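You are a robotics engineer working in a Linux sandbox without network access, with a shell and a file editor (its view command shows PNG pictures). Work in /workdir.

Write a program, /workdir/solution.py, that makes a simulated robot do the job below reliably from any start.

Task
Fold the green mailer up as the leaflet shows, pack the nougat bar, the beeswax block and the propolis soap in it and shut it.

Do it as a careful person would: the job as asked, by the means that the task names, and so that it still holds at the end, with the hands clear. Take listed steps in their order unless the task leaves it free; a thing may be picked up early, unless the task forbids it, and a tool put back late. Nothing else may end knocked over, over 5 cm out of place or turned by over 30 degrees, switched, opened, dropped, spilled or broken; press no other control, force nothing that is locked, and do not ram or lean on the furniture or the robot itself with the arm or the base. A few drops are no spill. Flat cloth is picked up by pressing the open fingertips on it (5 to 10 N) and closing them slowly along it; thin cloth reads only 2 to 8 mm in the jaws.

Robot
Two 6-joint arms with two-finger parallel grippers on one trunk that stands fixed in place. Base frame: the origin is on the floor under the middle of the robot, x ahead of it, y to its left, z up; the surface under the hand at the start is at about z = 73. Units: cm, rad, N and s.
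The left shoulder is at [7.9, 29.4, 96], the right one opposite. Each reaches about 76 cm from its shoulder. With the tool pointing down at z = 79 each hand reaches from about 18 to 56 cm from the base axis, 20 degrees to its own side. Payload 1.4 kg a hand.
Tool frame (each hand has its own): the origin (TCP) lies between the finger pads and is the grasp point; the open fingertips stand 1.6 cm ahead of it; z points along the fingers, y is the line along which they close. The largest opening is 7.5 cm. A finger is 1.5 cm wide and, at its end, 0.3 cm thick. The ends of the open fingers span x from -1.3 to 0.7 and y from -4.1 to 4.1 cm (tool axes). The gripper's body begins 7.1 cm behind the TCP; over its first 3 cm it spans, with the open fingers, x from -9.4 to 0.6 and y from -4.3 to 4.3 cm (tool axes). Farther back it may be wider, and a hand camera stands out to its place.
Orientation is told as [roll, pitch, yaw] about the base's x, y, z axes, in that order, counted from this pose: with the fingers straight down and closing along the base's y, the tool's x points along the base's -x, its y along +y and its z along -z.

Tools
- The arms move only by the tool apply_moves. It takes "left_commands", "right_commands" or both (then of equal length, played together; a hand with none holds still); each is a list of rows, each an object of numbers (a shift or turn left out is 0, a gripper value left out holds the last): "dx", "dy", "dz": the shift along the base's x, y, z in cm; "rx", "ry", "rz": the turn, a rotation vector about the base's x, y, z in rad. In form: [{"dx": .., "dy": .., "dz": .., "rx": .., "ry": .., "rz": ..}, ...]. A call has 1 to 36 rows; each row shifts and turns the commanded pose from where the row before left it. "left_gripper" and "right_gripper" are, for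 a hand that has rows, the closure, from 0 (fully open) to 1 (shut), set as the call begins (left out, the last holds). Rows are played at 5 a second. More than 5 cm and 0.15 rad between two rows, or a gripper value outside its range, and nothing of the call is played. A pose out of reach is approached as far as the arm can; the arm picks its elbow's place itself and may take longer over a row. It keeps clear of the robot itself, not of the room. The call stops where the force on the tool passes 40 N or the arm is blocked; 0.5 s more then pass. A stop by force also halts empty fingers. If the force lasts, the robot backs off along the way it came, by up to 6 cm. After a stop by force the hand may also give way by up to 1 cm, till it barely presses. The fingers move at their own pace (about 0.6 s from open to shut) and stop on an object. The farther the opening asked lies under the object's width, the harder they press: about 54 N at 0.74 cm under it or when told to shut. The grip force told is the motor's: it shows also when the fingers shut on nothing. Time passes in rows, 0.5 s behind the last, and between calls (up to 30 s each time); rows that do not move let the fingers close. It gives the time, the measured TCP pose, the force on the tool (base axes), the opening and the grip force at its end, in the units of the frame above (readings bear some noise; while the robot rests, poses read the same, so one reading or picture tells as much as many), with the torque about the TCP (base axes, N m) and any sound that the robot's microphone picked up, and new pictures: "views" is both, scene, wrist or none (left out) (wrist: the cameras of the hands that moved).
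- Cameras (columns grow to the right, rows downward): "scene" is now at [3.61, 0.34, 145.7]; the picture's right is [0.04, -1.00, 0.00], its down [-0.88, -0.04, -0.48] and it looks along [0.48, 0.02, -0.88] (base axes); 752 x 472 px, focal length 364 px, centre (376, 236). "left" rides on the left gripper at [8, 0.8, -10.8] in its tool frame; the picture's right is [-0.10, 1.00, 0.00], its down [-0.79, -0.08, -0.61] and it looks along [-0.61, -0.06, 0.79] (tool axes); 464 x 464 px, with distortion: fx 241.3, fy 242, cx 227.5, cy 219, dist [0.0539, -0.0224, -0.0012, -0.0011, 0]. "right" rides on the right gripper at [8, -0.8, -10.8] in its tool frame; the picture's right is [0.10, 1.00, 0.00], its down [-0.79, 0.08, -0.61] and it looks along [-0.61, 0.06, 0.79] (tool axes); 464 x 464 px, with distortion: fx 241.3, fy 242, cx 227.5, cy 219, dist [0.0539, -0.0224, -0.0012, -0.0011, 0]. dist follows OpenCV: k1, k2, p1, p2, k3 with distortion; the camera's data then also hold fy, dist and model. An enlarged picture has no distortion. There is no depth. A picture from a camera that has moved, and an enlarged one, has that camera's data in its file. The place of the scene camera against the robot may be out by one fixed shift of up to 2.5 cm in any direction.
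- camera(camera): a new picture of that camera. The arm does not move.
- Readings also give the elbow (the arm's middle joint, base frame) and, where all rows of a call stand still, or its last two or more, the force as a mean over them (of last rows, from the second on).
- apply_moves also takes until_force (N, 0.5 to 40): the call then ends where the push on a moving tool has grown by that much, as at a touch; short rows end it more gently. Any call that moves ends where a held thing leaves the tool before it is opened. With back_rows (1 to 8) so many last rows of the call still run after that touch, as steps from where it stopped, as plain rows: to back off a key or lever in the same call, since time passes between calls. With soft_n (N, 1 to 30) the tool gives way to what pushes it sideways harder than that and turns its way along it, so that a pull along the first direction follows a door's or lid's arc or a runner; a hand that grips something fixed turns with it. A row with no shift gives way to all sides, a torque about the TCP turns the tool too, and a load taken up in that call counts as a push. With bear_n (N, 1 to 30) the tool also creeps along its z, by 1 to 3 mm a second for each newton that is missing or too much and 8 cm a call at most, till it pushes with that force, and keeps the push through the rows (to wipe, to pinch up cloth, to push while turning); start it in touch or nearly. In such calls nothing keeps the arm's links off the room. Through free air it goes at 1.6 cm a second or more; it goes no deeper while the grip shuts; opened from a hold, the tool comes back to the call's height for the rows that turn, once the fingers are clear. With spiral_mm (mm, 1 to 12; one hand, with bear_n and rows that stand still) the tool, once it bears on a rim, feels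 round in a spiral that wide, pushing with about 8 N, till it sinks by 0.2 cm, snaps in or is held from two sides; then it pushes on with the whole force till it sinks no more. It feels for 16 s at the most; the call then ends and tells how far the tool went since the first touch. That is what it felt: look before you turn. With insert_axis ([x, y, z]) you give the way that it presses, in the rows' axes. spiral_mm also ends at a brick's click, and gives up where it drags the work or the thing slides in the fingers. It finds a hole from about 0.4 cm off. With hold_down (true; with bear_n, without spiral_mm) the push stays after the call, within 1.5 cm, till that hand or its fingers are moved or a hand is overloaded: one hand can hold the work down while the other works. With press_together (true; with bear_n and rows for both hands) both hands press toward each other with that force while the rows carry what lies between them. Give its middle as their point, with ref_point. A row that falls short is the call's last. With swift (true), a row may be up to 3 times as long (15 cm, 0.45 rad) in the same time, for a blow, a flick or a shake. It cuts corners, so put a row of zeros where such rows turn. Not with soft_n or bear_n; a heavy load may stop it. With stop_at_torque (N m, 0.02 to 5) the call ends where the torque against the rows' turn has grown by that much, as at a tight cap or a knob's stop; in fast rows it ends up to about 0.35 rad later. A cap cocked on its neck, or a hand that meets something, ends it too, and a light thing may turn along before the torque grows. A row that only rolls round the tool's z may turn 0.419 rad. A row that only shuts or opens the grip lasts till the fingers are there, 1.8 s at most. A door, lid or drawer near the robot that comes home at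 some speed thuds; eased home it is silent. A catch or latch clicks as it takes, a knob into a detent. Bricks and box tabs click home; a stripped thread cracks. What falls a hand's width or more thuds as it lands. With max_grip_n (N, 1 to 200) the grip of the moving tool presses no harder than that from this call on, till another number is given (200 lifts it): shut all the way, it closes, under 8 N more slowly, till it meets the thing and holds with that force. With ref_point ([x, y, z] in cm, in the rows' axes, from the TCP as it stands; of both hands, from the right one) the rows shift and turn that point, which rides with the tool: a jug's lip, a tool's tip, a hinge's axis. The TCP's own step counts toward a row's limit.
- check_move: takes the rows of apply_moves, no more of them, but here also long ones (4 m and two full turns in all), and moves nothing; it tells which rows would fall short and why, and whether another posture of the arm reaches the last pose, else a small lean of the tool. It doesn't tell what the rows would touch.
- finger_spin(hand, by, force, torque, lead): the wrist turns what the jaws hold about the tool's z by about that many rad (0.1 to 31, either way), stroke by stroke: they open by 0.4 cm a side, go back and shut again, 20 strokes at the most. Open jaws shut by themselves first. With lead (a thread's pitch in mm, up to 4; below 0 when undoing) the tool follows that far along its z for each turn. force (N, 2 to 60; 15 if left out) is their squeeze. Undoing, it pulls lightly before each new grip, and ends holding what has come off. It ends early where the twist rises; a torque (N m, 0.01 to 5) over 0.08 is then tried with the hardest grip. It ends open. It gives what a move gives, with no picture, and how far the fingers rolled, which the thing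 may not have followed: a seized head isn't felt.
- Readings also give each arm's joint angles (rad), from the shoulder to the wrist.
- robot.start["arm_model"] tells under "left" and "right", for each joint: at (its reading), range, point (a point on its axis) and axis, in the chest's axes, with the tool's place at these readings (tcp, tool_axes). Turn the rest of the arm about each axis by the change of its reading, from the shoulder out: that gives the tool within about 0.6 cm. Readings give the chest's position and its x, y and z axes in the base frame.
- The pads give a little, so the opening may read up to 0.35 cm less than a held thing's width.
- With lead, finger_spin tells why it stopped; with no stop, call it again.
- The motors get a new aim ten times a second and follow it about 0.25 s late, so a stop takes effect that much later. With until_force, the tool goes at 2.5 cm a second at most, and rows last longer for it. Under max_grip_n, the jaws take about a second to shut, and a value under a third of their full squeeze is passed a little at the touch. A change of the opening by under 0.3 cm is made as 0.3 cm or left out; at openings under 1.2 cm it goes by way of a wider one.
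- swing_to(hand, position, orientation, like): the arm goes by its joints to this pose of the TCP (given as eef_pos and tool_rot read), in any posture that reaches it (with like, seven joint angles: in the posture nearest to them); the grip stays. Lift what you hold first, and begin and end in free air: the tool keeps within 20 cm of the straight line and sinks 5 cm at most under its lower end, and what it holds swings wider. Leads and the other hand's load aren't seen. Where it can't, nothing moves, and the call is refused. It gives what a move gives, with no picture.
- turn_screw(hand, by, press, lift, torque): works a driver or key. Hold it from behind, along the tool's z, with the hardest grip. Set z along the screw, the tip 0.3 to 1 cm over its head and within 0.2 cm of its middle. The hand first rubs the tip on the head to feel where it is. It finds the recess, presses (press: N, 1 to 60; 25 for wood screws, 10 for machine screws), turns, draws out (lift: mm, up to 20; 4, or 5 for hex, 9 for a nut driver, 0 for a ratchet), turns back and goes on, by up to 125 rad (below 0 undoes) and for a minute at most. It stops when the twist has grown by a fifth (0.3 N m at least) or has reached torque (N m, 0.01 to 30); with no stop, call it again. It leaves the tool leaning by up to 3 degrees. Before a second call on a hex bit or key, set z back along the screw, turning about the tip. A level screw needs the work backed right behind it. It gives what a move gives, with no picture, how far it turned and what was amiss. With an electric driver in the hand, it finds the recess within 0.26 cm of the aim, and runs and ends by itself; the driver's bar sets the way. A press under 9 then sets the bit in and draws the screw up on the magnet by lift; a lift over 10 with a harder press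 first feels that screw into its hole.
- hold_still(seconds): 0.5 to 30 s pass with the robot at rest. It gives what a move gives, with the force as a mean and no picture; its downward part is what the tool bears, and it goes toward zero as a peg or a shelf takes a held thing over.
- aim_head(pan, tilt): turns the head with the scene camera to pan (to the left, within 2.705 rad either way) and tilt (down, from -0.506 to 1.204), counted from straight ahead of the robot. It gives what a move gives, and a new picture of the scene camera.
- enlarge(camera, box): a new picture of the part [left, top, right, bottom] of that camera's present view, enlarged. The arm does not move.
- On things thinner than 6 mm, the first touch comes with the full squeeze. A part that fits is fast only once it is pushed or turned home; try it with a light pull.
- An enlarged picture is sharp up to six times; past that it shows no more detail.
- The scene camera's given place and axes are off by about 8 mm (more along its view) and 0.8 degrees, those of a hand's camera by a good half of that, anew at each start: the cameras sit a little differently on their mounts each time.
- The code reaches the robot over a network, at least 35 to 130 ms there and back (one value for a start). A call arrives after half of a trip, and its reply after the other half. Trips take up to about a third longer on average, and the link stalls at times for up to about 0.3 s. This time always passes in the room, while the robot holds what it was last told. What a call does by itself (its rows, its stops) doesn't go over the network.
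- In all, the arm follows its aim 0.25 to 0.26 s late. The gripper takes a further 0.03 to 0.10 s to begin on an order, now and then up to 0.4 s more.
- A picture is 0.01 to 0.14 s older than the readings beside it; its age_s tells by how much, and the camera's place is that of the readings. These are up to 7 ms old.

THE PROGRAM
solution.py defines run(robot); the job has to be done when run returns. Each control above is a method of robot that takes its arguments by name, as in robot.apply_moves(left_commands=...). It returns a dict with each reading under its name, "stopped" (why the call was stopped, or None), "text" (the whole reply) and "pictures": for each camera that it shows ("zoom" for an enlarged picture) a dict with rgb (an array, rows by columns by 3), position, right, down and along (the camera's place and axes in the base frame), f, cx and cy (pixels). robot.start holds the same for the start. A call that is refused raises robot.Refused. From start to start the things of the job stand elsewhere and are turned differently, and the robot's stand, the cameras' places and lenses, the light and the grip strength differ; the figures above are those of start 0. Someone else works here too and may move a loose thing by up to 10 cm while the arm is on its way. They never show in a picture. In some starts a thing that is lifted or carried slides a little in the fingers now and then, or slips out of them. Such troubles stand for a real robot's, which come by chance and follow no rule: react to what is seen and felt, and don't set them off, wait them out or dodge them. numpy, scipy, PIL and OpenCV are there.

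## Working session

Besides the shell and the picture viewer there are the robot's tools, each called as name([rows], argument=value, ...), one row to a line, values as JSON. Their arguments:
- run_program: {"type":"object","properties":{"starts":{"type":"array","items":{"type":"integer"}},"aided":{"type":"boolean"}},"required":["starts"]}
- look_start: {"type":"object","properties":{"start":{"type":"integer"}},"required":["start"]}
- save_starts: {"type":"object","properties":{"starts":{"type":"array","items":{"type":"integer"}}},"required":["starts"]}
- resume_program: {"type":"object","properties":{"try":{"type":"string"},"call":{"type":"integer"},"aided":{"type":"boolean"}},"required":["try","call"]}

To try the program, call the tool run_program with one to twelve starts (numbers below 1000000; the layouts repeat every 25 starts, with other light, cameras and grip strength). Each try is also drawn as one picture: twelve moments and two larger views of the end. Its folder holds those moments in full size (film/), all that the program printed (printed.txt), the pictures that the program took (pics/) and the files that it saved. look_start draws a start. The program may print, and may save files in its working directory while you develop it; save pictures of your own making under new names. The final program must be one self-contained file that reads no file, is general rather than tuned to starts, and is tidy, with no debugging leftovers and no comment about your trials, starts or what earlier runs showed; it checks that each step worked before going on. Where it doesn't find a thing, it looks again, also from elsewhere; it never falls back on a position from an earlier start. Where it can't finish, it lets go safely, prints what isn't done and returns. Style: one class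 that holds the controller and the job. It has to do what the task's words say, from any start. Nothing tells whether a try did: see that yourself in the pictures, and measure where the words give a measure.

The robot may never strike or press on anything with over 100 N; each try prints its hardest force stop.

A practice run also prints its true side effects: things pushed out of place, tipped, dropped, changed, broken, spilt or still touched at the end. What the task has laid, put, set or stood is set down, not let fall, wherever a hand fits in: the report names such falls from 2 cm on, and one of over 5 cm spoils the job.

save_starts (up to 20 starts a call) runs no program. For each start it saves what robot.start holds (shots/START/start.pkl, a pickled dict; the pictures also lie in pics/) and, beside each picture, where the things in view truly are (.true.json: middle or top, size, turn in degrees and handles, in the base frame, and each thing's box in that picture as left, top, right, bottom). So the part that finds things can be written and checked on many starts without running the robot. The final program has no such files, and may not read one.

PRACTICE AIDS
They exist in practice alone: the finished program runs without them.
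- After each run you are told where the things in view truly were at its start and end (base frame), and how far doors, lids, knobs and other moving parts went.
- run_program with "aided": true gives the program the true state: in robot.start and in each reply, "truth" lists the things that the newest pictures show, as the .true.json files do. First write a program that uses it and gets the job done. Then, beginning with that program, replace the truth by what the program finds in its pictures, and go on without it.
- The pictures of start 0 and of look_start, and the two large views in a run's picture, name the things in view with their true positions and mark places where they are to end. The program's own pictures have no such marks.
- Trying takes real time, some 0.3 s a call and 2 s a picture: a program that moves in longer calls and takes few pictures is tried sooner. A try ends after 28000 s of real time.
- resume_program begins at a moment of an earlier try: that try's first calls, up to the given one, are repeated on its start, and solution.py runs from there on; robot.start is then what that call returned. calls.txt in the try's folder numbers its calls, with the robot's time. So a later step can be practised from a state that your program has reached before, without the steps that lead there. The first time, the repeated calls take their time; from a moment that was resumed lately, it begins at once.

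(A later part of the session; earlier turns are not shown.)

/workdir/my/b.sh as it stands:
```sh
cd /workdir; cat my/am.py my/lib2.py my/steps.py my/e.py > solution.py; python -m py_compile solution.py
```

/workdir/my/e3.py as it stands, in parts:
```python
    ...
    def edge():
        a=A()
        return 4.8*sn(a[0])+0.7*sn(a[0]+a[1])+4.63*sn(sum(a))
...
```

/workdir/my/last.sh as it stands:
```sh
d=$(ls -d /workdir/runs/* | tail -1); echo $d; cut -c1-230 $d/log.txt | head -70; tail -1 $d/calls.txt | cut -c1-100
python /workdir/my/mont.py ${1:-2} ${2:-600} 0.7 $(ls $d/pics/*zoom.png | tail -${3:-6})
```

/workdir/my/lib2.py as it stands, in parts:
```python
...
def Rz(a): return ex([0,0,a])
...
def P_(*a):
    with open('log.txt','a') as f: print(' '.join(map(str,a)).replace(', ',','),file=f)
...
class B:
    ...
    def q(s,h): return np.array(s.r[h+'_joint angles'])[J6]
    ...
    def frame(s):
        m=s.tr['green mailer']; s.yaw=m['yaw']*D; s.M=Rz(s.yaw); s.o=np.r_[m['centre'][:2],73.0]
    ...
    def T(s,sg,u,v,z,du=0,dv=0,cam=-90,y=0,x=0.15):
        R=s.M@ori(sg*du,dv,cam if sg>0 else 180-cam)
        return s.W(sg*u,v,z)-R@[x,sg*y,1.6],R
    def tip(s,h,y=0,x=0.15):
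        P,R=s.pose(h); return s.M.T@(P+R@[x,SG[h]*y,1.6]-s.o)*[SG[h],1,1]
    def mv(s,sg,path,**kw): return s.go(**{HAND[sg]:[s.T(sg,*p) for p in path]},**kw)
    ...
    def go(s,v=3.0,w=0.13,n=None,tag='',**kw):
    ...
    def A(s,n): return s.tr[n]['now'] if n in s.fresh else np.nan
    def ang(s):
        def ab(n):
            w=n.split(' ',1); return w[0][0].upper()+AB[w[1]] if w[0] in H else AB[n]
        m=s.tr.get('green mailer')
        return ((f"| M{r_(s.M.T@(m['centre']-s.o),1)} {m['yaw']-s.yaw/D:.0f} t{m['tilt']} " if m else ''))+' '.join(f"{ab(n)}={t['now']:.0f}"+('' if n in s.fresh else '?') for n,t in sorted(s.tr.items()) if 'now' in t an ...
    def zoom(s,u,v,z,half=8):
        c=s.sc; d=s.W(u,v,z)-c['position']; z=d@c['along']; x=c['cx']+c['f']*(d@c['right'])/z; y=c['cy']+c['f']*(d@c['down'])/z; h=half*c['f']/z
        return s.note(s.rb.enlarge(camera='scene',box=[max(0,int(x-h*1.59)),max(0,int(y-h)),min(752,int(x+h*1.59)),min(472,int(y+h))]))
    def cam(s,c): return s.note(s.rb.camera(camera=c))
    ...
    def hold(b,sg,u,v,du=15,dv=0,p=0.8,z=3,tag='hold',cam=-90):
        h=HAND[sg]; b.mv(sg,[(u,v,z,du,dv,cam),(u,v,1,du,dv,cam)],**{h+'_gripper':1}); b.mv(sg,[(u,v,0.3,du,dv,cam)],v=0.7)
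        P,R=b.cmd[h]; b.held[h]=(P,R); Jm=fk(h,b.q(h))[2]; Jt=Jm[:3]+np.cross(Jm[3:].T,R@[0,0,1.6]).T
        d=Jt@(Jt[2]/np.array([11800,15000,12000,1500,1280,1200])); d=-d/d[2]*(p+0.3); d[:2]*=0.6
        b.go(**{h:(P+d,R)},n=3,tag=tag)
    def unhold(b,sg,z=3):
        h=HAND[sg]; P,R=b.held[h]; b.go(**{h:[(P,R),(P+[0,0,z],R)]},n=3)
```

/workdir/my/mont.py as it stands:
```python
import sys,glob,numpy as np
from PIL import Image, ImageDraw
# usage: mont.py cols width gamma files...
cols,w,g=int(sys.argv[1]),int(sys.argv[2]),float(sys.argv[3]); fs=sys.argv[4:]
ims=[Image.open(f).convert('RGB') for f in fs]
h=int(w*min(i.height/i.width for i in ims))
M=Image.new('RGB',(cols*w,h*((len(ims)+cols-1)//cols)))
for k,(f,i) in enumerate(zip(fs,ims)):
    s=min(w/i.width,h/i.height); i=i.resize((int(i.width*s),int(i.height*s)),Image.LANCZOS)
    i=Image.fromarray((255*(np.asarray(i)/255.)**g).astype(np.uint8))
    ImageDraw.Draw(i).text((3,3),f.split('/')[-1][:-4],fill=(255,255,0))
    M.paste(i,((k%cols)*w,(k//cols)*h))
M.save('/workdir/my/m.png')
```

View /workdir/my/m.png

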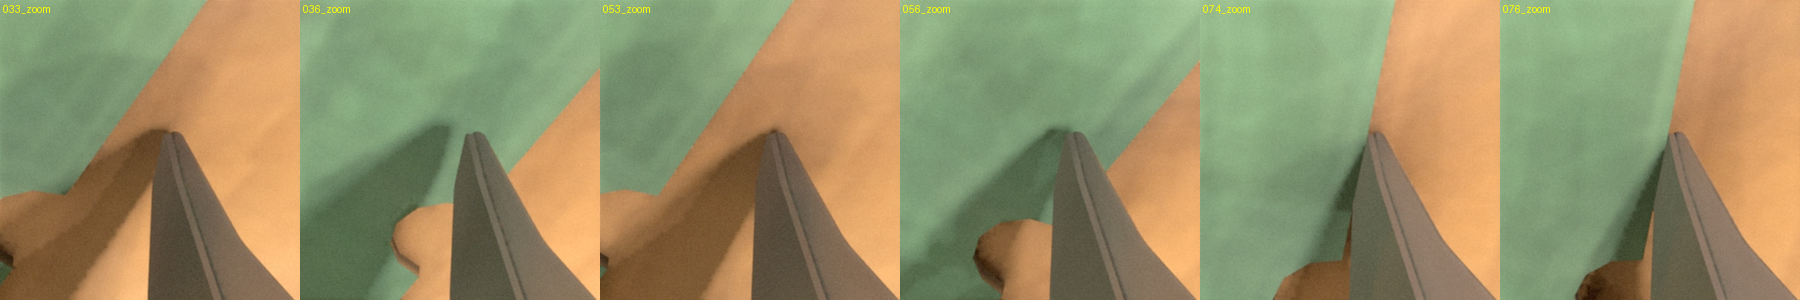

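```bash
cd /workdir
cat > my/e.py <<'E'
def run(robot):
    b=B(robot)
    def trial(sg,name,E,nn,o,over,top=1.6,pz=0.1,sl=1.5,**kw):
        b.frame(); h=HAND[sg]; E=np.array(E,float); nn=np.array(nn,float); t=np.array([-nn[1],nn[0]])
        def p(d,z,s=0): return (*(E+nn*d+t*s),z,*o)
        def m(): q=b.tip(h,*o[3:]); return f'({(q[:2]-E)@nn:.2f},{(q[:2]-E)@t:.1f},{q[2]:.2f}|{b.A(name):.1f})'
        b.mv(sg,[p(0.4,2.0,sl),p(0.4,1.0,sl),p(0.4,pz,sl)],v=1,**{h+'_gripper':1-2*abs(o[3])/7.5}); L=m()
        b.mv(sg,[p(-0.9,pz,-sl*.3),p(-0.9,pz,sl*.2)],v=0.6); L+=m()
        b.mv(sg,[p(-over,pz),p(-over,top)],**kw); L+=m()
        M=b.ang()[:22]
        a=b.A(name); b.mv(sg,[p(0.3,top),p(1.2,top+0.3)],v=1.5); P_(o[:3],over,sl,L,f'{b.A(name):.1f}',M); return b.A(name)>5
    b.go(left=b.T(-1,8,2,7,30,10,-45),right=b.T(1,8,-8,7,10))
    b.hold(-1,-1,2.5,35,10,p=1.2,cam=-30); b.mv(1,[(4,-10,4,0,-5,0,2)]); b.cam('scene')
    for k,(o,x) in enumerate((((0,-8,0),.15),((10,-6,20),.6),((20,-8,20),.6),((5,-14,10),.6),((0,-20,0),.15))):
        for over,sl in ((1.5,2),(2.2,2),(1.5,-1.5),(2.2,-1.5)):
            if trial(1,'front wall',(4,-9.45),(0,-1),(*o,2,x),over,sl=sl,v=0.5): return
E
bash my/b.sh
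```

```text
(no output)
```

resume_program(try="runs/020_start10", call=6, aided=true)

```text
start 10: the program ran to its end; ended at 143 s after 87 calls; force stops 0; side effects: parcel is still touched; picture: runs/032_start10/film.png
truly, at the start (base frame, cm): green mailer middle [41.4, -1.3, 73.1], turned -98.0 degrees; nougat bar middle [40.6, 29.1, 73.8], turned -138.0 degrees; green mailer inside top [41.8, -1.3, 73.3], turned -98.0 degrees; beeswax block middle [58.7, 29.0, 73.8], turned -22.0 degrees; propolis soap middle [34.1, -27.5, 73.9], turned 160.0 degrees; green mailer right front ear middle [33.2, -10.2, 73.1], turned to -0.0 degrees (shut 90.0, open 0.0); green mailer front wall middle [34.4, -0.3, 73.1], turned to 0.0 degrees (shut 90.0, open 0.0); green mailer left front ear middle [35.9, 9.6, 73.1], turned to -0.0 degrees (shut 90.0, open 0.0); green mailer left inner wall middle [43.6, 14.7, 73.1], turned to 0.0 degrees (shut 90.0, open 0.0); green mailer left wall top middle [43.2, 12.1, 73.1], turned to -0.0 degrees (shut 90.0, open 0.0); green mailer right outer wall middle [39.9, -11.9, 73.1], turned to -0.0 degrees (shut 90.0, open 0.0); green mailer left outer wall middle [42.9, 9.4, 73.1], turned to -0.0 degrees (shut 90.0, open 0.0); green mailer right wall top middle [39.5, -14.6, 73.1], turned to -0.0 degrees (shut 90.0, open 0.0); green mailer right inner wall middle [39.2, -17.2, 73.1], turned to 0.0 degrees (shut 90.0, open 0.0); green mailer left back ear middle [49.6, 7.7, 73.1], turned to 0.0 degrees (shut 90.0, open 0.0); green mailer right back ear middle [46.9, -12.1, 73.1], turned to 0.0 degrees (shut 90.0, open 0.0)
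truly, at the end (base frame, cm): green mailer middle [38.9, -1.3, 73.1], turned -81.0 degrees; nougat bar middle [40.6, 29.1, 73.8], turned -138.0 degrees; green mailer inside top [39.3, -1.2, 73.3], turned -81.0 degrees; beeswax block middle [58.7, 29.0, 73.8], turned -22.0 degrees; green mailer back wall middle [45.8, -0.2, 73.2], turned to 0.0 degrees (shut 90.0, open 0.0); green mailer front wall middle [31.9, -2.3, 73.2], turned to 0.7 degrees (shut 90.0, open 0.0); green mailer right front ear middle [33.6, -12.2, 73.2], turned to 0.0 degrees (shut 90.0, open 0.0); green mailer right back ear middle [47.2, -10.0, 73.2], turned to 0.0 degrees (shut 90.0, open 0.0); green mailer right outer wall middle [40.5, -11.9, 73.2], turned to 0.0 degrees (shut 90.0, open 0.0); green mailer left back ear middle [44.1, 9.7, 73.2], turned to 0.1 degrees (shut 90.0, open 0.0); green mailer left outer wall middle [37.2, 9.4, 73.2], turned to 0.1 degrees (shut 90.0, open 0.0); green mailer lid middle [52.6, 0.9, 73.2], turned to -0.0 degrees (shut 90.0, open 0.0); green mailer right wall top middle [41.0, -14.6, 73.2], turned to 0.1 degrees (shut 90.0, open 0.0); green mailer left front ear middle [30.5, 7.5, 73.2], turned to 0.0 degrees (shut 90.0, open 0.0); green mailer left wall top middle [36.8, 12.1, 73.2], turned to 0.1 degrees (shut 90.0, open 0.0); green mailer right lid wing middle [54.1, -7.9, 73.2], turned to 0.0 degrees (shut 90.0, open 0.0)
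truly, parts that move: green mailer right front ear turns from 90 (shut) to 0 (open) degrees: -0 at the start, -0 to -0 on the way, 0 at the end; green mailer front wall turns from 90 (shut) to 0 (open) degrees: 0 at the start, 0 to 11.6 on the way, 0.7 at the end; green mailer left front ear turns from 90 (shut) to 0 (open) degrees: -0 at the start, -0 to -0 on the way, 0 at the end; green mailer left inner wall turns from 90 (shut) to 0 (open) degrees: 0 at the start, 0 to 0 on the way, -0 at the end; green mailer left wall top turns from 90 (shut) to 0 (open) degrees: -0 at the start, -0 to 0.1 on the way, 0.1 at the end; green mailer right outer wall turns from 90 (shut) to 0 (open) degrees: -0 at the start, -0 to -0 on the way, 0 at the end; green mailer left outer wall turns from 90 (shut) to 0 (open) degrees: -0 at the start, -0 to 0.1 on the way, 0.1 at the end; green mailer right wall top turns from 90 (shut) to 0 (open) degrees: -0 at the start, -0 to 0.2 on the way, 0.1 at the end
```

```bash
cd /workdir; bash my/last.sh 6 300 6 2>/dev/null
```

```text
/workdir/runs/032_start10
[15.0] hold l:[-1.23,2.43,0.29] e[0.8,0.1,1.4] F[-4,6,16] w0.0  | M[0.0,0.0,0.1] 0 t0 
(0,-8,0) 1.5 2 (0.75,1.7,0.33|0.0)(-0.17,0.6,0.38|0.0)(-0.92,0.0,1.83|0.9) 0.9 | M[0.1,-0.0,0.1] 0 
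(0,-8,0) 2.2 2 (0.61,1.7,0.32|0.9)(-0.20,0.6,0.37|1.2)(-0.41,0.5,1.51|11.6) 0.1 | M[0.0,0.0,0.2] 0 t
(0,-8,0) 1.5 -1.5 (0.60,-1.8,0.38|0.1)(0.33,-1.5,0.36|0.1)(-1.10,-0.3,1.61|0.3) 0.3 | M[0.1,0.1,0.1] 1 t
(0,-8,0) 2.2 -1.5 (0.54,-1.8,0.37|0.3)(-0.15,-1.2,0.38|0.3)(-1.80,-0.2,1.60|1.2) 1.2 | M[0.3,0.3,0.1] 2 t
(10,-6,20) 1.5 2 (0.48,1.9,0.44|1.2)(-0.09,0.9,0.32|1.0)(-1.09,-0.1,1.69|1.4) 1.4 | M[0.0,0.0,0.1] 0 t
(10,-6,20) 2.2 2 (0.47,1.9,0.43|1.4)(-0.10,1.0,0.31|0.7)(-1.60,0.0,1.65|0.7) 0.7 | M[0.0,0.0,0.1] 0 t
(10,-6,20) 1.5 -1.5 (0.46,-1.9,0.36|0.7)(0.01,-1.4,0.30|0.7)(-1.12,-0.2,1.69|1.3) 1.3 | M[0.2,0.1,0.1] 1 t
(10,-6,20) 2.2 -1.5 (0.61,-1.7,0.34|1.3)(-0.17,-1.0,0.31|1.0)(-1.77,-0.2,1.70|1.0) 1.0 | M[0.1,0.1,0.1] 1 t
(20,-8,20) 1.5 2 (0.55,1.8,0.31|1.0)(0.28,1.6,0.23|1.0)(-1.19,0.1,1.65|1.3) 1.3 | M[0.0,0.0,0.1] 0 t
(20,-8,20) 2.2 2 (0.37,1.9,0.45|1.3)(-0.23,0.6,0.25|1.1)(-1.54,0.0,1.64|0.5) 0.5 | M[0.0,0.0,0.1] 0 t
(20,-8,20) 1.5 -1.5 (0.47,-1.8,0.37|0.5)(-0.24,-0.9,0.30|0.5)(-1.12,-0.3,1.61|1.4) 1.4 | M[0.1,-0.0,0.1] 0 
(20,-8,20) 2.2 -1.5 (0.64,-1.8,0.34|1.4)(-0.28,-0.8,0.32|1.4)(-1.59,-0.2,1.55|1.1) 1.1 | M[0.0,0.1,0.1] 1 t
(5,-14,10) 1.5 2 (0.48,1.7,0.38|1.1)(-0.19,0.4,0.35|1.1)(-0.86,-0.2,1.53|0.5) 0.5 | M[0.0,0.0,0.1] 0 t
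(5,-14,10) 2.2 2 (0.55,1.6,0.33|0.5)(-0.17,0.7,0.33|0.4)(-1.49,-0.1,1.64|0.8) 0.8 | M[0.0,0.0,0.1] 0 t
(5,-14,10) 1.5 -1.5 (0.57,-1.7,0.35|0.8)(0.38,-1.5,0.29|0.8)(-1.14,-0.3,1.58|1.2) 1.2 | M[0.1,-0.0,0.1] 0 
(5,-14,10) 2.2 -1.5 (0.56,-1.9,0.38|1.2)(0.33,-1.5,0.29|1.2)(-1.68,-0.2,1.58|1.0) 1.0 | M[0.1,0.2,0.1] 2 t
(0,-20,0) 1.5 2 (0.68,1.6,0.41|1.0)(0.57,1.5,0.33|1.0)(-1.01,-0.1,1.63|1.0) 1.0 | M[0.0,0.0,0.1] 0 t
(0,-20,0) 2.2 2 (0.51,1.9,0.31|1.0)(0.09,1.3,0.36|1.0)(-1.64,-0.2,1.71|0.7) 0.7 | M[0.0,0.0,0.1] 0 t
(0,-20,0) 1.5 -1.5 (0.69,-1.7,0.39|0.7)(0.47,-1.4,0.30|0.7)(-1.07,-0.3,1.71|0.6) 0.6 | M[0.0,0.0,0.1] 0 t
(0,-20,0) 2.2 -1.5 (0.64,-1.9,0.47|0.6)(0.41,-1.5,0.31|0.6)(-1.66,-0.2,1.74|0.7) 0.7 | M[0.1,0.2,0.1] 1 t
93 143.3 s apply_moves
```

```bash
cd /workdir
cat > my/e.py <<'E'
def run(robot):
    b=B(robot)
    def trial(sg,name,E,nn,o,over,top=1.6,pz=0.1,sl=2,more=0,**kw):
        b.frame(); h=HAND[sg]; E=np.array(E,float); nn=np.array(nn,float); t=np.array([-nn[1],nn[0]])
        def p(d,z,s=0): return (*(E+nn*d+t*s),z,*o)
        def m(): q=b.tip(h,*o[3:]); return f'({(q[:2]-E)@nn:.2f},{(q[:2]-E)@t:.1f},{q[2]:.2f}|{b.A(name):.1f},{b.A("back wall"):.1f})'
        b.mv(sg,[p(0.4,2.0,sl),p(0.4,1.0,sl),p(0.4,pz,sl)],v=1,**{h+'_gripper':1-2*abs(o[3])/7.5}); L=''
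        b.mv(sg,[p(-0.9,pz,-sl*.3),p(-0.9,pz,sl*.2),p(-over,pz)],v=0.6); L+=m()
        b.mv(sg,[p(-over-more,top)],**kw); L+=m()
        M=b.ang()[:22]
        a=b.A(name); b.mv(sg,[p(0.3,top),p(1.2,top+0.3)],v=1.5); P_(o[:3],over,kw,L,f'{b.A(name):.1f}',M); return b.A(name)>5
    b.go(left=b.T(-1,8,2,7,30,10,-45),right=b.T(1,8,-8,7,10))
    b.hold(-1,-2,7,35,0,p=1.2,cam=-45); b.mv(1,[(4,-10,4,0,-5,0,2)]); b.cam('scene')
    for k,(o,x) in enumerate((((0,-8,0),.15),((10,-6,20),.6),((0,-14,0),.15))):
        for over,v in ((1.5,.5),(2.2,.5),(1.5,2.5),(2.2,2.5)):
            if trial(1,'front wall',(3,-9.45),(0,-1),(*o,2,x),over,top=2.5,v=v): return
    b.unhold(-1); b.hold(-1,-1,2.5,35,10,p=1.2,cam=-30)
    for k,(o,x) in enumerate((((0,-8,0),.15),((10,-6,20),.6))):
        for over,top in ((1.5,2),(2.2,2),(1.5,4.5),(2.2,4.5)):
            if trial(1,'front wall',(3,-9.45),(0,-1),(*o,2,x),over,top=top,more=top*.3,n=1): return
E
bash my/b.sh
```

```text
(no output)
```

resume_program(try="runs/020_start10", call=6, aided=true)

```text
start 10: the program ran to its end; ended at 151 s after 91 calls; force stops 0; side effects: parcel is still touched; picture: runs/033_start10/film.png
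truly, at the start (base frame, cm): green mailer middle [41.4, -1.3, 73.1], turned -98.0 degrees; nougat bar middle [40.6, 29.1, 73.8], turned -138.0 degrees; green mailer inside top [41.8, -1.3, 73.3], turned -98.0 degrees; beeswax block middle [58.7, 29.0, 73.8], turned -22.0 degrees; propolis soap middle [34.1, -27.5, 73.9], turned 160.0 degrees; green mailer right front ear middle [33.2, -10.2, 73.1], turned to -0.0 degrees (shut 90.0, open 0.0); green mailer front wall middle [34.4, -0.3, 73.1], turned to 0.0 degrees (shut 90.0, open 0.0); green mailer left front ear middle [35.9, 9.6, 73.1], turned to -0.0 degrees (shut 90.0, open 0.0); green mailer left inner wall middle [43.6, 14.7, 73.1], turned to 0.0 degrees (shut 90.0, open 0.0); green mailer left wall top middle [43.2, 12.1, 73.1], turned to -0.0 degrees (shut 90.0, open 0.0); green mailer right outer wall middle [39.9, -11.9, 73.1], turned to -0.0 degrees (shut 90.0, open 0.0); green mailer left outer wall middle [42.9, 9.4, 73.1], turned to -0.0 degrees (shut 90.0, open 0.0); green mailer right wall top middle [39.5, -14.6, 73.1], turned to -0.0 degrees (shut 90.0, open 0.0); green mailer right inner wall middle [39.2, -17.2, 73.1], turned to 0.0 degrees (shut 90.0, open 0.0); green mailer left back ear middle [49.6, 7.7, 73.1], turned to 0.0 degrees (shut 90.0, open 0.0); green mailer right back ear middle [46.9, -12.1, 73.1], turned to 0.0 degrees (shut 90.0, open 0.0)
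truly, at the end (base frame, cm): green mailer middle [38.1, -0.4, 73.1], turned -90.0 degrees; nougat bar middle [40.6, 29.1, 73.8], turned -138.0 degrees; green mailer inside top [38.5, -0.4, 73.3], turned -90.0 degrees; beeswax block middle [58.7, 29.0, 73.8], turned -22.0 degrees; propolis soap middle [34.1, -27.5, 73.9], turned 160.0 degrees; green mailer back wall middle [45.2, -0.4, 73.2], turned to 0.0 degrees (shut 90.0, open 0.0); green mailer front wall middle [31.1, -0.4, 73.2], turned to 0.8 degrees (shut 90.0, open 0.0); green mailer right front ear middle [31.2, -10.3, 73.2], turned to 0.0 degrees (shut 90.0, open 0.0); green mailer right back ear middle [45.0, -10.4, 73.2], turned to 0.1 degrees (shut 90.0, open 0.0); green mailer right outer wall middle [38.1, -11.2, 73.2], turned to 0.6 degrees (shut 90.0, open 0.0); green mailer left back ear middle [45.1, 9.5, 73.2], turned to 0.1 degrees (shut 90.0, open 0.0); green mailer lid middle [52.1, -0.5, 73.2], turned to -0.0 degrees (shut 90.0, open 0.0); green mailer left outer wall middle [38.2, 10.3, 73.2], turned to 0.6 degrees (shut 90.0, open 0.0); green mailer left front ear middle [31.2, 9.6, 73.2], turned to 0.0 degrees (shut 90.0, open 0.0); green mailer left wall top middle [38.2, 13.1, 73.2], turned to 0.0 degrees (shut 90.0, open 0.0); green mailer right lid wing middle [52.1, -9.4, 73.2], turned to 0.0 degrees (shut 90.0, open 0.0)
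truly, parts that move: green mailer right front ear turns from 90 (shut) to 0 (open) degrees: -0 at the start, -0 to -0 on the way, 0 at the end; green mailer front wall turns from 90 (shut) to 0 (open) degrees: 0 at the start, 0 to 2.2 on the way, 0.8 at the end; green mailer left front ear turns from 90 (shut) to 0 (open) degrees: -0 at the start, -0 to -0 on the way, 0 at the end; green mailer left inner wall turns from 90 (shut) to 0 (open) degrees: 0 at the start, 0 to 0 on the way, -0 at the end; green mailer left wall top turns from 90 (shut) to 0 (open) degrees: -0 at the start, -0 to 0.1 on the way, 0 at the end; green mailer right outer wall turns from 90 (shut) to 0 (open) degrees: -0 at the start, -0 to 1.3 on the way, 0.6 at the end; green mailer left outer wall turns from 90 (shut) to 0 (open) degrees: -0 at the start, -0 to 0.9 on the way, 0.6 at the end; green mailer right wall top turns from 90 (shut) to 0 (open) degrees: -0 at the start, -0 to 0.2 on the way, 0.1 at the end
```

```bash
cd /workdir; bash my/last.sh 6 300 6 2>/dev/null
```

```text
/workdir/runs/033_start10
[15.2] hold l:[-2.3,6.87,0.26] e[0.9,0.2,1.4] F[-5,3,16] w0.0  | M[0.0,0.0,0.2] 0 t0 
(0,-8,0) 1.5 {'v': 0.5} (-0.22,0.6,0.37|0.0,-0.0)(-0.88,0.0,2.65|1.3,0.0) 1.3 | M[0.0,0.0,0.2] 0 t
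(0,-8,0) 2.2 {'v': 0.5} (-0.32,0.8,0.41|1.3,-0.0)(-0.52,0.8,2.54|2.2,8.2) 1.0 | M[0.0,0.1,0.8] 0 t
(0,-8,0) 1.5 {'v': 2.5} (-0.26,0.7,0.40|0.9,0.0)(-0.41,0.7,2.48|2.1,7.7) 1.1 | M[0.0,0.1,0.8] 0 t
(0,-8,0) 2.2 {'v': 2.5} (-0.34,0.3,0.36|0.9,-0.0)(-0.50,0.3,2.50|2.1,7.8) 1.1 | M[0.0,0.1,0.8] 0 t
(10,-6,20) 1.5 {'v': 0.5} (-0.25,1.0,0.31|1.1,0.0)(-1.04,-0.1,2.53|1.3,0.0) 1.3 | M[0.1,-0.0,0.2] 0 
(10,-6,20) 2.2 {'v': 0.5} (-0.28,1.1,0.27|0.7,-0.0)(-0.47,0.9,2.35|1.9,7.2) 1.2 | M[0.0,0.1,0.7] 0 t
(10,-6,20) 1.5 {'v': 2.5} (-0.12,1.1,0.31|1.2,0.0)(-0.90,0.2,2.69|1.3,-0.0) 1.3 | M[0.0,0.0,0.2] 0 t
(10,-6,20) 2.2 {'v': 2.5} (-0.33,0.8,0.35|1.1,0.0)(-0.47,0.7,2.37|2.0,7.4) 1.2 | M[0.0,0.1,0.8] 0 t
(0,-14,0) 1.5 {'v': 0.5} (0.11,1.4,0.43|1.2,0.0)(-0.98,0.1,2.52|1.2,-0.0) 1.2 | M[0.0,0.0,0.2] -1 
(0,-14,0) 2.2 {'v': 0.5} (-0.34,0.9,0.45|1.2,0.2)(-0.46,0.9,2.42|2.0,7.6) 1.1 | M[0.0,0.0,0.8] 0 t
(0,-14,0) 1.5 {'v': 2.5} (-0.14,1.3,0.44|1.1,0.0)(-0.40,0.8,2.45|2.0,7.5) 1.1 | M[0.0,0.0,0.8] 0 t
(0,-14,0) 2.2 {'v': 2.5} (-0.22,1.0,0.39|1.1,0.0)(-0.45,0.9,2.31|1.8,7.1) 1.2 | M[0.0,0.0,0.7] 0 t
[100.8] hold l:[-1.13,2.43,0.25] e[0.7,0.1,1.4] F[-5,3,15] w0.0  | M[0.0,0.0,0.1] 0 t0 F=1
(0,-8,0) 1.5 {'n': 1} (-0.24,0.7,0.40|1.1,0.0)(-1.43,-0.1,1.99|0.1,0.1) 0.1 | M[0.0,0.0,0.1] 0 t
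(0,-8,0) 2.2 {'n': 1} (-0.34,0.7,0.38|-0.0,0.1)(-2.07,-0.0,2.14|0.0,0.1) 0.0 | M[0.0,0.0,0.1] 0 t
(0,-8,0) 1.5 {'n': 1} (-0.29,0.7,0.38|-0.0,0.1)(-2.48,-0.3,4.20|0.1,0.0) 0.1 | M[0.0,0.0,0.1] 0 t
[124.4]  r:[2.81,-4.76,3.23] e[0.0,0.0,0.0] F[-1,-1,-1] w4.0  <right hand o=row 1 (row 1: the arm would meet the other arm; short by 1.8 cm and 0.0 rad)> | M[0.1,0.1,0.1] 1 t0 
(0,-8,0) 2.2 {'n': 1} (-0.37,0.3,0.37|-0.0,0.0)(-2.70,-0.2,3.00|-0.0,0.1) -0.0 | M[0.1,0.1,0.1] 1 t
(10,-6,20) 1.5 {'n': 1} (-0.03,1.8,0.23|-0.0,0.1)(-1.87,0.2,1.63|1.4,0.1) 1.4 | M[0.0,0.0,0.1] 0 t
(10,-6,20) 2.2 {'n': 1} (-0.05,1.8,0.25|0.1,0.1)(-2.42,0.2,1.72|0.6,0.0) 0.6 | M[0.0,0.1,0.1] 0 t
(10,-6,20) 1.5 {'n': 1} (-0.01,1.7,0.27|0.6,0.0)(-2.75,0.0,4.46|0.7,0.0) 0.7 | M[0.0,0.0,0.1] 0 t
(10,-6,20) 2.2 {'n': 1} (-0.07,1.9,0.24|-0.0,0.0)(-3.42,-0.3,4.41|0.8,0.0) 0.8 | M[0.0,0.0,0.1] 0 t
97 150.9 s apply_moves
```

```bash
cd /workdir
grep -l -E "=1[234][0-9]" runs/*/log.txt runs/*/printed.txt 2>/dev/null; for f in $(grep -l -E "=1[34][0-9]" runs/*/log.txt | tail -2); do echo $f; cut -c1-190 $f | grep -E "=(1[0-9][0-9]|[3-9][0-9])" | head -14; done
```

```text
runs/018_start10/log.txt
runs/018_start10/log.txt
[64.7] f r: [5.33,-0.11,2.47] e[0.5,-0.09,0.47] F[9,-2,12]  | M[-0.1,-0.0,0.1] 0 t0 riw=1 row=141 rwt=31
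[69.9] f r: [5.05,-0.21,2.36] e[0.63,-0.15,1.31] F[18,0,30]  | M[-0.1,-0.0,0.1] 0 t0 riw=1 row=142 rwt=31
[82.2] f r: [4.1,-0.02,0.73] e[-0.21,-0.0,1.4] F[16,3,31]  <stops so far=1,the hardest at 48 N> | M[-3.1,0.3,0.1] -2 t0 riw=1 row=141 rwt=31
[88.3] behind r: [2.85,0.39,8.02] e[-0.15,0.36,0.02] F[-2,3,0]  <stops so far=1,the hardest at 48 N> | M[-3.1,0.3,0.1] -2 t0 riw=1 row=81 rwt=31
[90.5] back r: [11.57,0.29,6.07] e[-0.23,0.26,-0.29] F[-2,3,0]  <stops so far=1,the hardest at 48 N> | M[-3.0,0.3,0.1] -2 t0 riw=-1 row=31 rwt=21
```

```bash
cd /workdir; cut -c1-150 runs/018_start10/log.txt | sed -n 8,45p
```

```text
[141.2,30.9,1.2] -> [81.0,30.9,1.2]
[88.3] behind r: [2.85,0.39,8.02] e[-0.15,0.36,0.02] F[-2,3,0]  <stops so far=1,the hardest at 48 N> | M[-3.1,0.3,0.1] -2 t0 riw=1 row=81 rwt=31
[90.5] back r: [11.57,0.29,6.07] e[-0.23,0.26,-0.29] F[-2,3,0]  <stops so far=1,the hardest at 48 N> | M[-3.0,0.3,0.1] -2 t0 riw=-1 row=31 rwt=21
[30.8,20.7,-1.3] -> [56.4,23.1,-1.3]
[95.2] back r: [14.12,0.39,3.72] e[-0.24,0.35,-0.08] F[-1,1,0]  <stops so far=1,the hardest at 48 N> | M[-3.0,0.3,0.1] -2 t0 riw=-2 row=11 rwt=19
[11.1,19.3,-1.7] -> [35.5,23.0,-1.5]
[101.0] back r: [15.01,0.44,0.69] e[-0.27,0.4,-0.22] F[1,-2,2]  <stops so far=1,the hardest at 48 N> | M[-3.0,0.3,0.1] -2 t0 riw=-4 rwt=9
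[-0.0,8.7,-4.2] -> [23.2,21.9,-1.5]
```

```bash
cd /workdir; cat my/top.py | head -40; ls my/*.png; python my/top.py 2>&1 | tail -30; ls -la --time-style=full-iso my/*.png | sort -k6,7 | tail -2
```

```text
import pickle,json,numpy as np,cv2
S=3.0; xs=(85,5); ys=(60,-60)
tiles=[]
for s in range(25):
    d=pickle.load(open(f'shots/{s}/start.pkl','rb')); c=d['pictures']['scene']
    X,Y=np.meshgrid(np.arange(xs[0],xs[1],-1/S),np.arange(ys[0],ys[1],-1/S),indexing='ij')
    P=np.dstack([X,Y,np.full_like(X,73)])-c['position']
    z=P@c['along']; u=c['cx']+c['f']*(P@c['right'])/z; v=c['cy']+c['f']*(P@c['down'])/z
    im=cv2.remap(np.ascontiguousarray(c['rgb']),u.astype('f4'),v.astype('f4'),cv2.INTER_LINEAR)
    im=(255*(im/255.)**0.7).astype('u1')
    for x in range(10,90,10):
        for y in range(-50,60,10): cv2.circle(im,(int((ys[0]-y)*S),int((xs[0]-x)*S)),1,(255,255,0) if x!=40 else (255,0,0),-1)
    cv2.putText(im,str(s),(3,15),0,0.6,(255,255,255),2)
    tiles.append(im)
M=np.vstack([np.hstack(tiles[i*5:i*5+5]) for i in range(5)])
cv2.imwrite('my/m.png',M[...,::-1])
my/blank.png
my/leaf.png
my/m.png
my/mont0.png
my/mont1.png
my/mont2.png
my/rect.png
my/t_left.png
my/t_right.png
-rw-r--r-- 1 agent agent  144527 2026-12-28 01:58:41.832992503 +0000 my/t_left.png
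-rw-r--r-- 1 agent agent 3160412 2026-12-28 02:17:55.777041174 +0000 my/m.png
```

View /workdir/my/m.png

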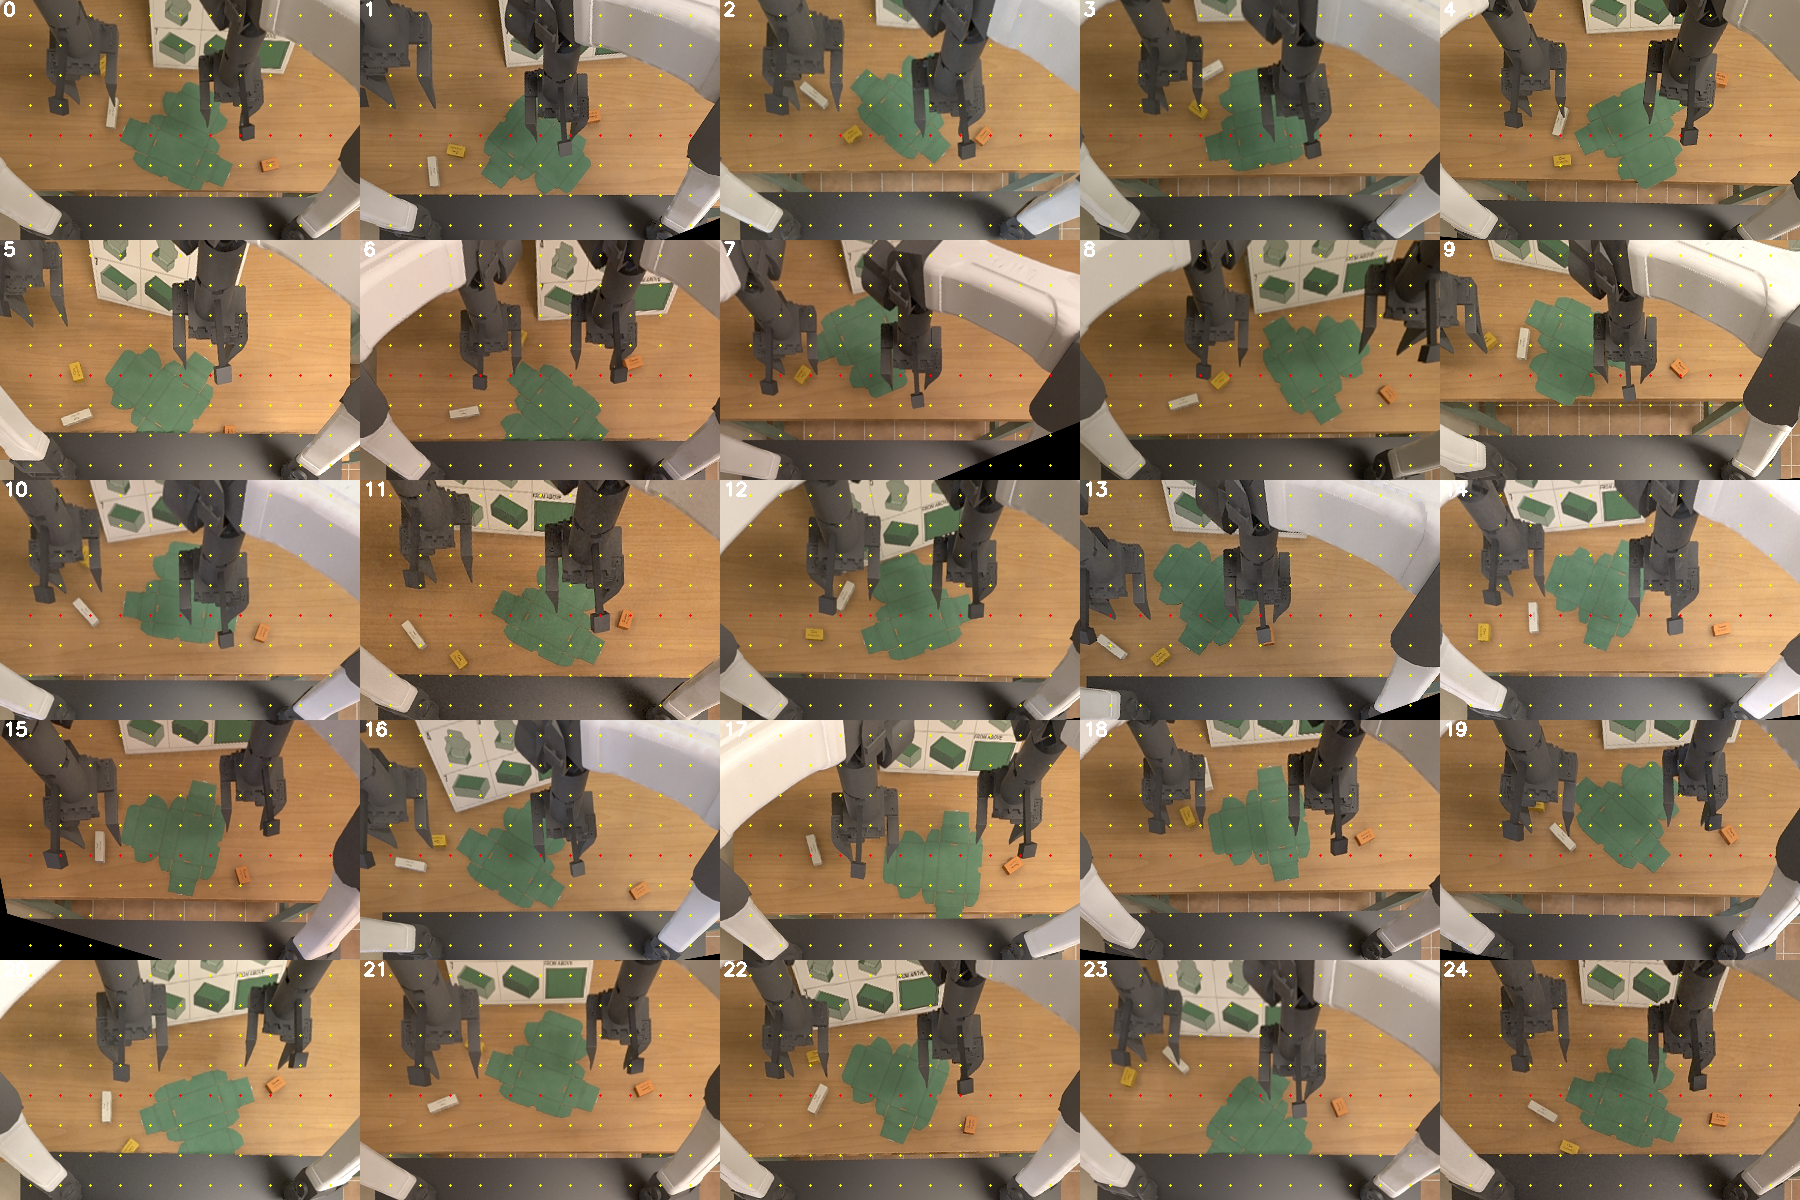

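```bash
cd /workdir
cat > my/e.py <<'E'
import pickle
def run(robot):
    b=B(robot); out=[]; b.yaw=-90*D; b.M=Rz(b.yaw)
    b.go(left=b.T(-1,30,-8,22),right=b.T(1,30,-8,22))
    for sg in (1,-1):
        h=HAND[sg]
        for p in [(8,0,12,0,0,-90),(10,-3,4,8,0,-90),(10,0,4,55,0,-90),(0,2,3,30,0,-90),(4,4,5,0,-20,-90),(4,-4,5,0,-8,0),(8,0,4,40,0,0),(10,0,8,10,0,-130)]:
            P,R=b.T(sg,*p); b.go(**{h:[(b.cmd[h][0]+[0,0,2],b.cmd[h][1]),(P+[0,0,2],R),(P,R)]},v=4,w=0.14,**{h+'_gripper':1}); b.nshort=0
            r=b.cam(h); out.append(dict(h=h,p=p,pic=r['pictures'][h],truth=r['truth'],**{k:b.r[h+'_'+k] for k in('eef_pos','tool_rot','joint angles','contact_force','width')}))
        b.go(**{h:b.T(sg,30,-8,22)})
    b.cam('scene'); r=b.zoom(0,0,0,20)
    pickle.dump(dict(out=out,zoom=r['pictures']['zoom'],truth=r['truth'],am=robot.start['arm_model']),open('cal.pkl','wb'))
E
sed -i "s/^DQ=.*/DQ={'right':[0]*6,'left':[0]*6}/" my/am.py; bash my/b.sh
```

```text
(no output)
```

run_program(starts=[15], aided=true)

```text
start 15: the program ran to its end; ended at 35 s after 38 calls; force stops 0; side effects: none; picture: runs/034_start15/film.png
truly, at the start (base frame, cm): green mailer middle [45.6, -4.2, 73.1], turned -12.0 degrees; nougat bar middle [41.9, 25.3, 73.8], turned 0.0 degrees; green mailer inside top [45.6, -3.8, 73.3], turned -12.0 degrees; beeswax block middle [56.5, 21.8, 73.8], turned 171.0 degrees; propolis soap middle [33.4, -20.3, 73.9], turned -162.0 degrees; green mailer left front ear middle [34.4, -8.9, 73.1], turned to -0.0 degrees (shut 90.0, open 0.0); green mailer front wall middle [44.1, -11.0, 73.1], turned to 0.0 degrees (shut 90.0, open 0.0); green mailer left outer wall middle [35.0, -2.0, 73.1], turned to -0.0 degrees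 (shut 90.0, open 0.0); green mailer left wall top middle [32.3, -1.5, 73.1], turned to -0.0 degrees (shut 90.0, open 0.0); green mailer left inner wall middle [29.7, -0.9, 73.1], turned to 0.0 degrees (shut 90.0, open 0.0); green mailer right front ear middle [53.9, -12.9, 73.1], turned to -0.0 degrees (shut 90.0, open 0.0); green mailer left lid wing middle [39.7, 11.4, 73.1], turned to 0.0 degrees (shut 90.0, open 0.0); green mailer left back ear middle [37.2, 4.6, 73.1], turned to 0.0 degrees (shut 90.0, open 0.0); green mailer back wall middle [47.0, 2.8, 73.1], turned to -0.0 degrees (shut 90.0, open 0.0); green mailer right outer wall middle [56.1, -6.3, 73.1], turned to -0.0 degrees (shut 90.0, open 0.0); green mailer right wall top middle [58.8, -6.9, 73.1], turned to -0.0 degrees (shut 90.0, open 0.0)
truly, at the end (base frame, cm): green mailer middle [45.6, -4.2, 73.1], turned -12.0 degrees; nougat bar middle [41.9, 25.3, 73.8], turned 0.0 degrees; green mailer inside top [45.6, -3.8, 73.3], turned -12.0 degrees; beeswax block middle [56.5, 21.8, 73.8], turned 171.0 degrees; propolis soap middle [33.4, -20.3, 73.9], turned -162.0 degrees; green mailer left lid wing middle [39.7, 11.4, 73.1], turned to 0.0 degrees (shut 90.0, open 0.0); green mailer tuck flap middle [49.7, 15.9, 73.1], turned to -0.0 degrees (shut 90.0, open 0.0); green mailer lid middle [48.4, 9.5, 73.1], turned to -0.0 degrees (shut 90.0, open 0.0); green mailer left back ear middle [37.2, 4.6, 73.1], turned to 0.0 degrees (shut 90.0, open 0.0); green mailer back wall middle [47.0, 2.8, 73.1], turned to -0.0 degrees (shut 90.0, open 0.0); green mailer front wall middle [44.1, -11.0, 73.1], turned to 0.0 degrees (shut 90.0, open 0.0); green mailer left front ear middle [34.4, -8.9, 73.1],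 turned to -0.0 degrees (shut 90.0, open 0.0); green mailer left inner wall middle [29.7, -0.9, 73.1], turned to 0.0 degrees (shut 90.0, open 0.0); green mailer left wall top middle [32.3, -1.5, 73.1], turned to -0.0 degrees (shut 90.0, open 0.0); green mailer left outer wall middle [35.0, -2.0, 73.1], turned to -0.0 degrees (shut 90.0, open 0.0); green mailer right lid wing middle [57.1, 7.8, 73.1], turned to 0.0 degrees (shut 90.0, open 0.0)
truly, parts that move: green mailer left front ear turns from 90 (shut) to 0 (open) degrees: -0 at the start, -0 to -0 on the way, -0 at the end; green mailer front wall turns from 90 (shut) to 0 (open) degrees: 0 at the start, 0 to 0 on the way, 0 at the end; green mailer left outer wall turns from 90 (shut) to 0 (open) degrees: -0 at the start, -0 to -0 on the way, -0 at the end; green mailer left wall top turns from 90 (shut) to 0 (open) degrees: -0 at the start, -0 to -0 on the way, -0 at the end; green mailer left inner wall turns from 90 (shut) to 0 (open) degrees: 0 at the start, 0 to 0 on the way, 0 at the end; green mailer right front ear turns from 90 (shut) to 0 (open) degrees: -0 at the start, -0 to -0 on the way, -0 at the end; green mailer left lid wing turns from 90 (shut) to 0 (open) degrees: 0 at the start, 0 to 0 on the way, 0 at the end; green mailer left back ear turns from 90 (shut) to 0 (open) degrees: 0 at the start, 0 to 0 on the way, 0 at the end
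```

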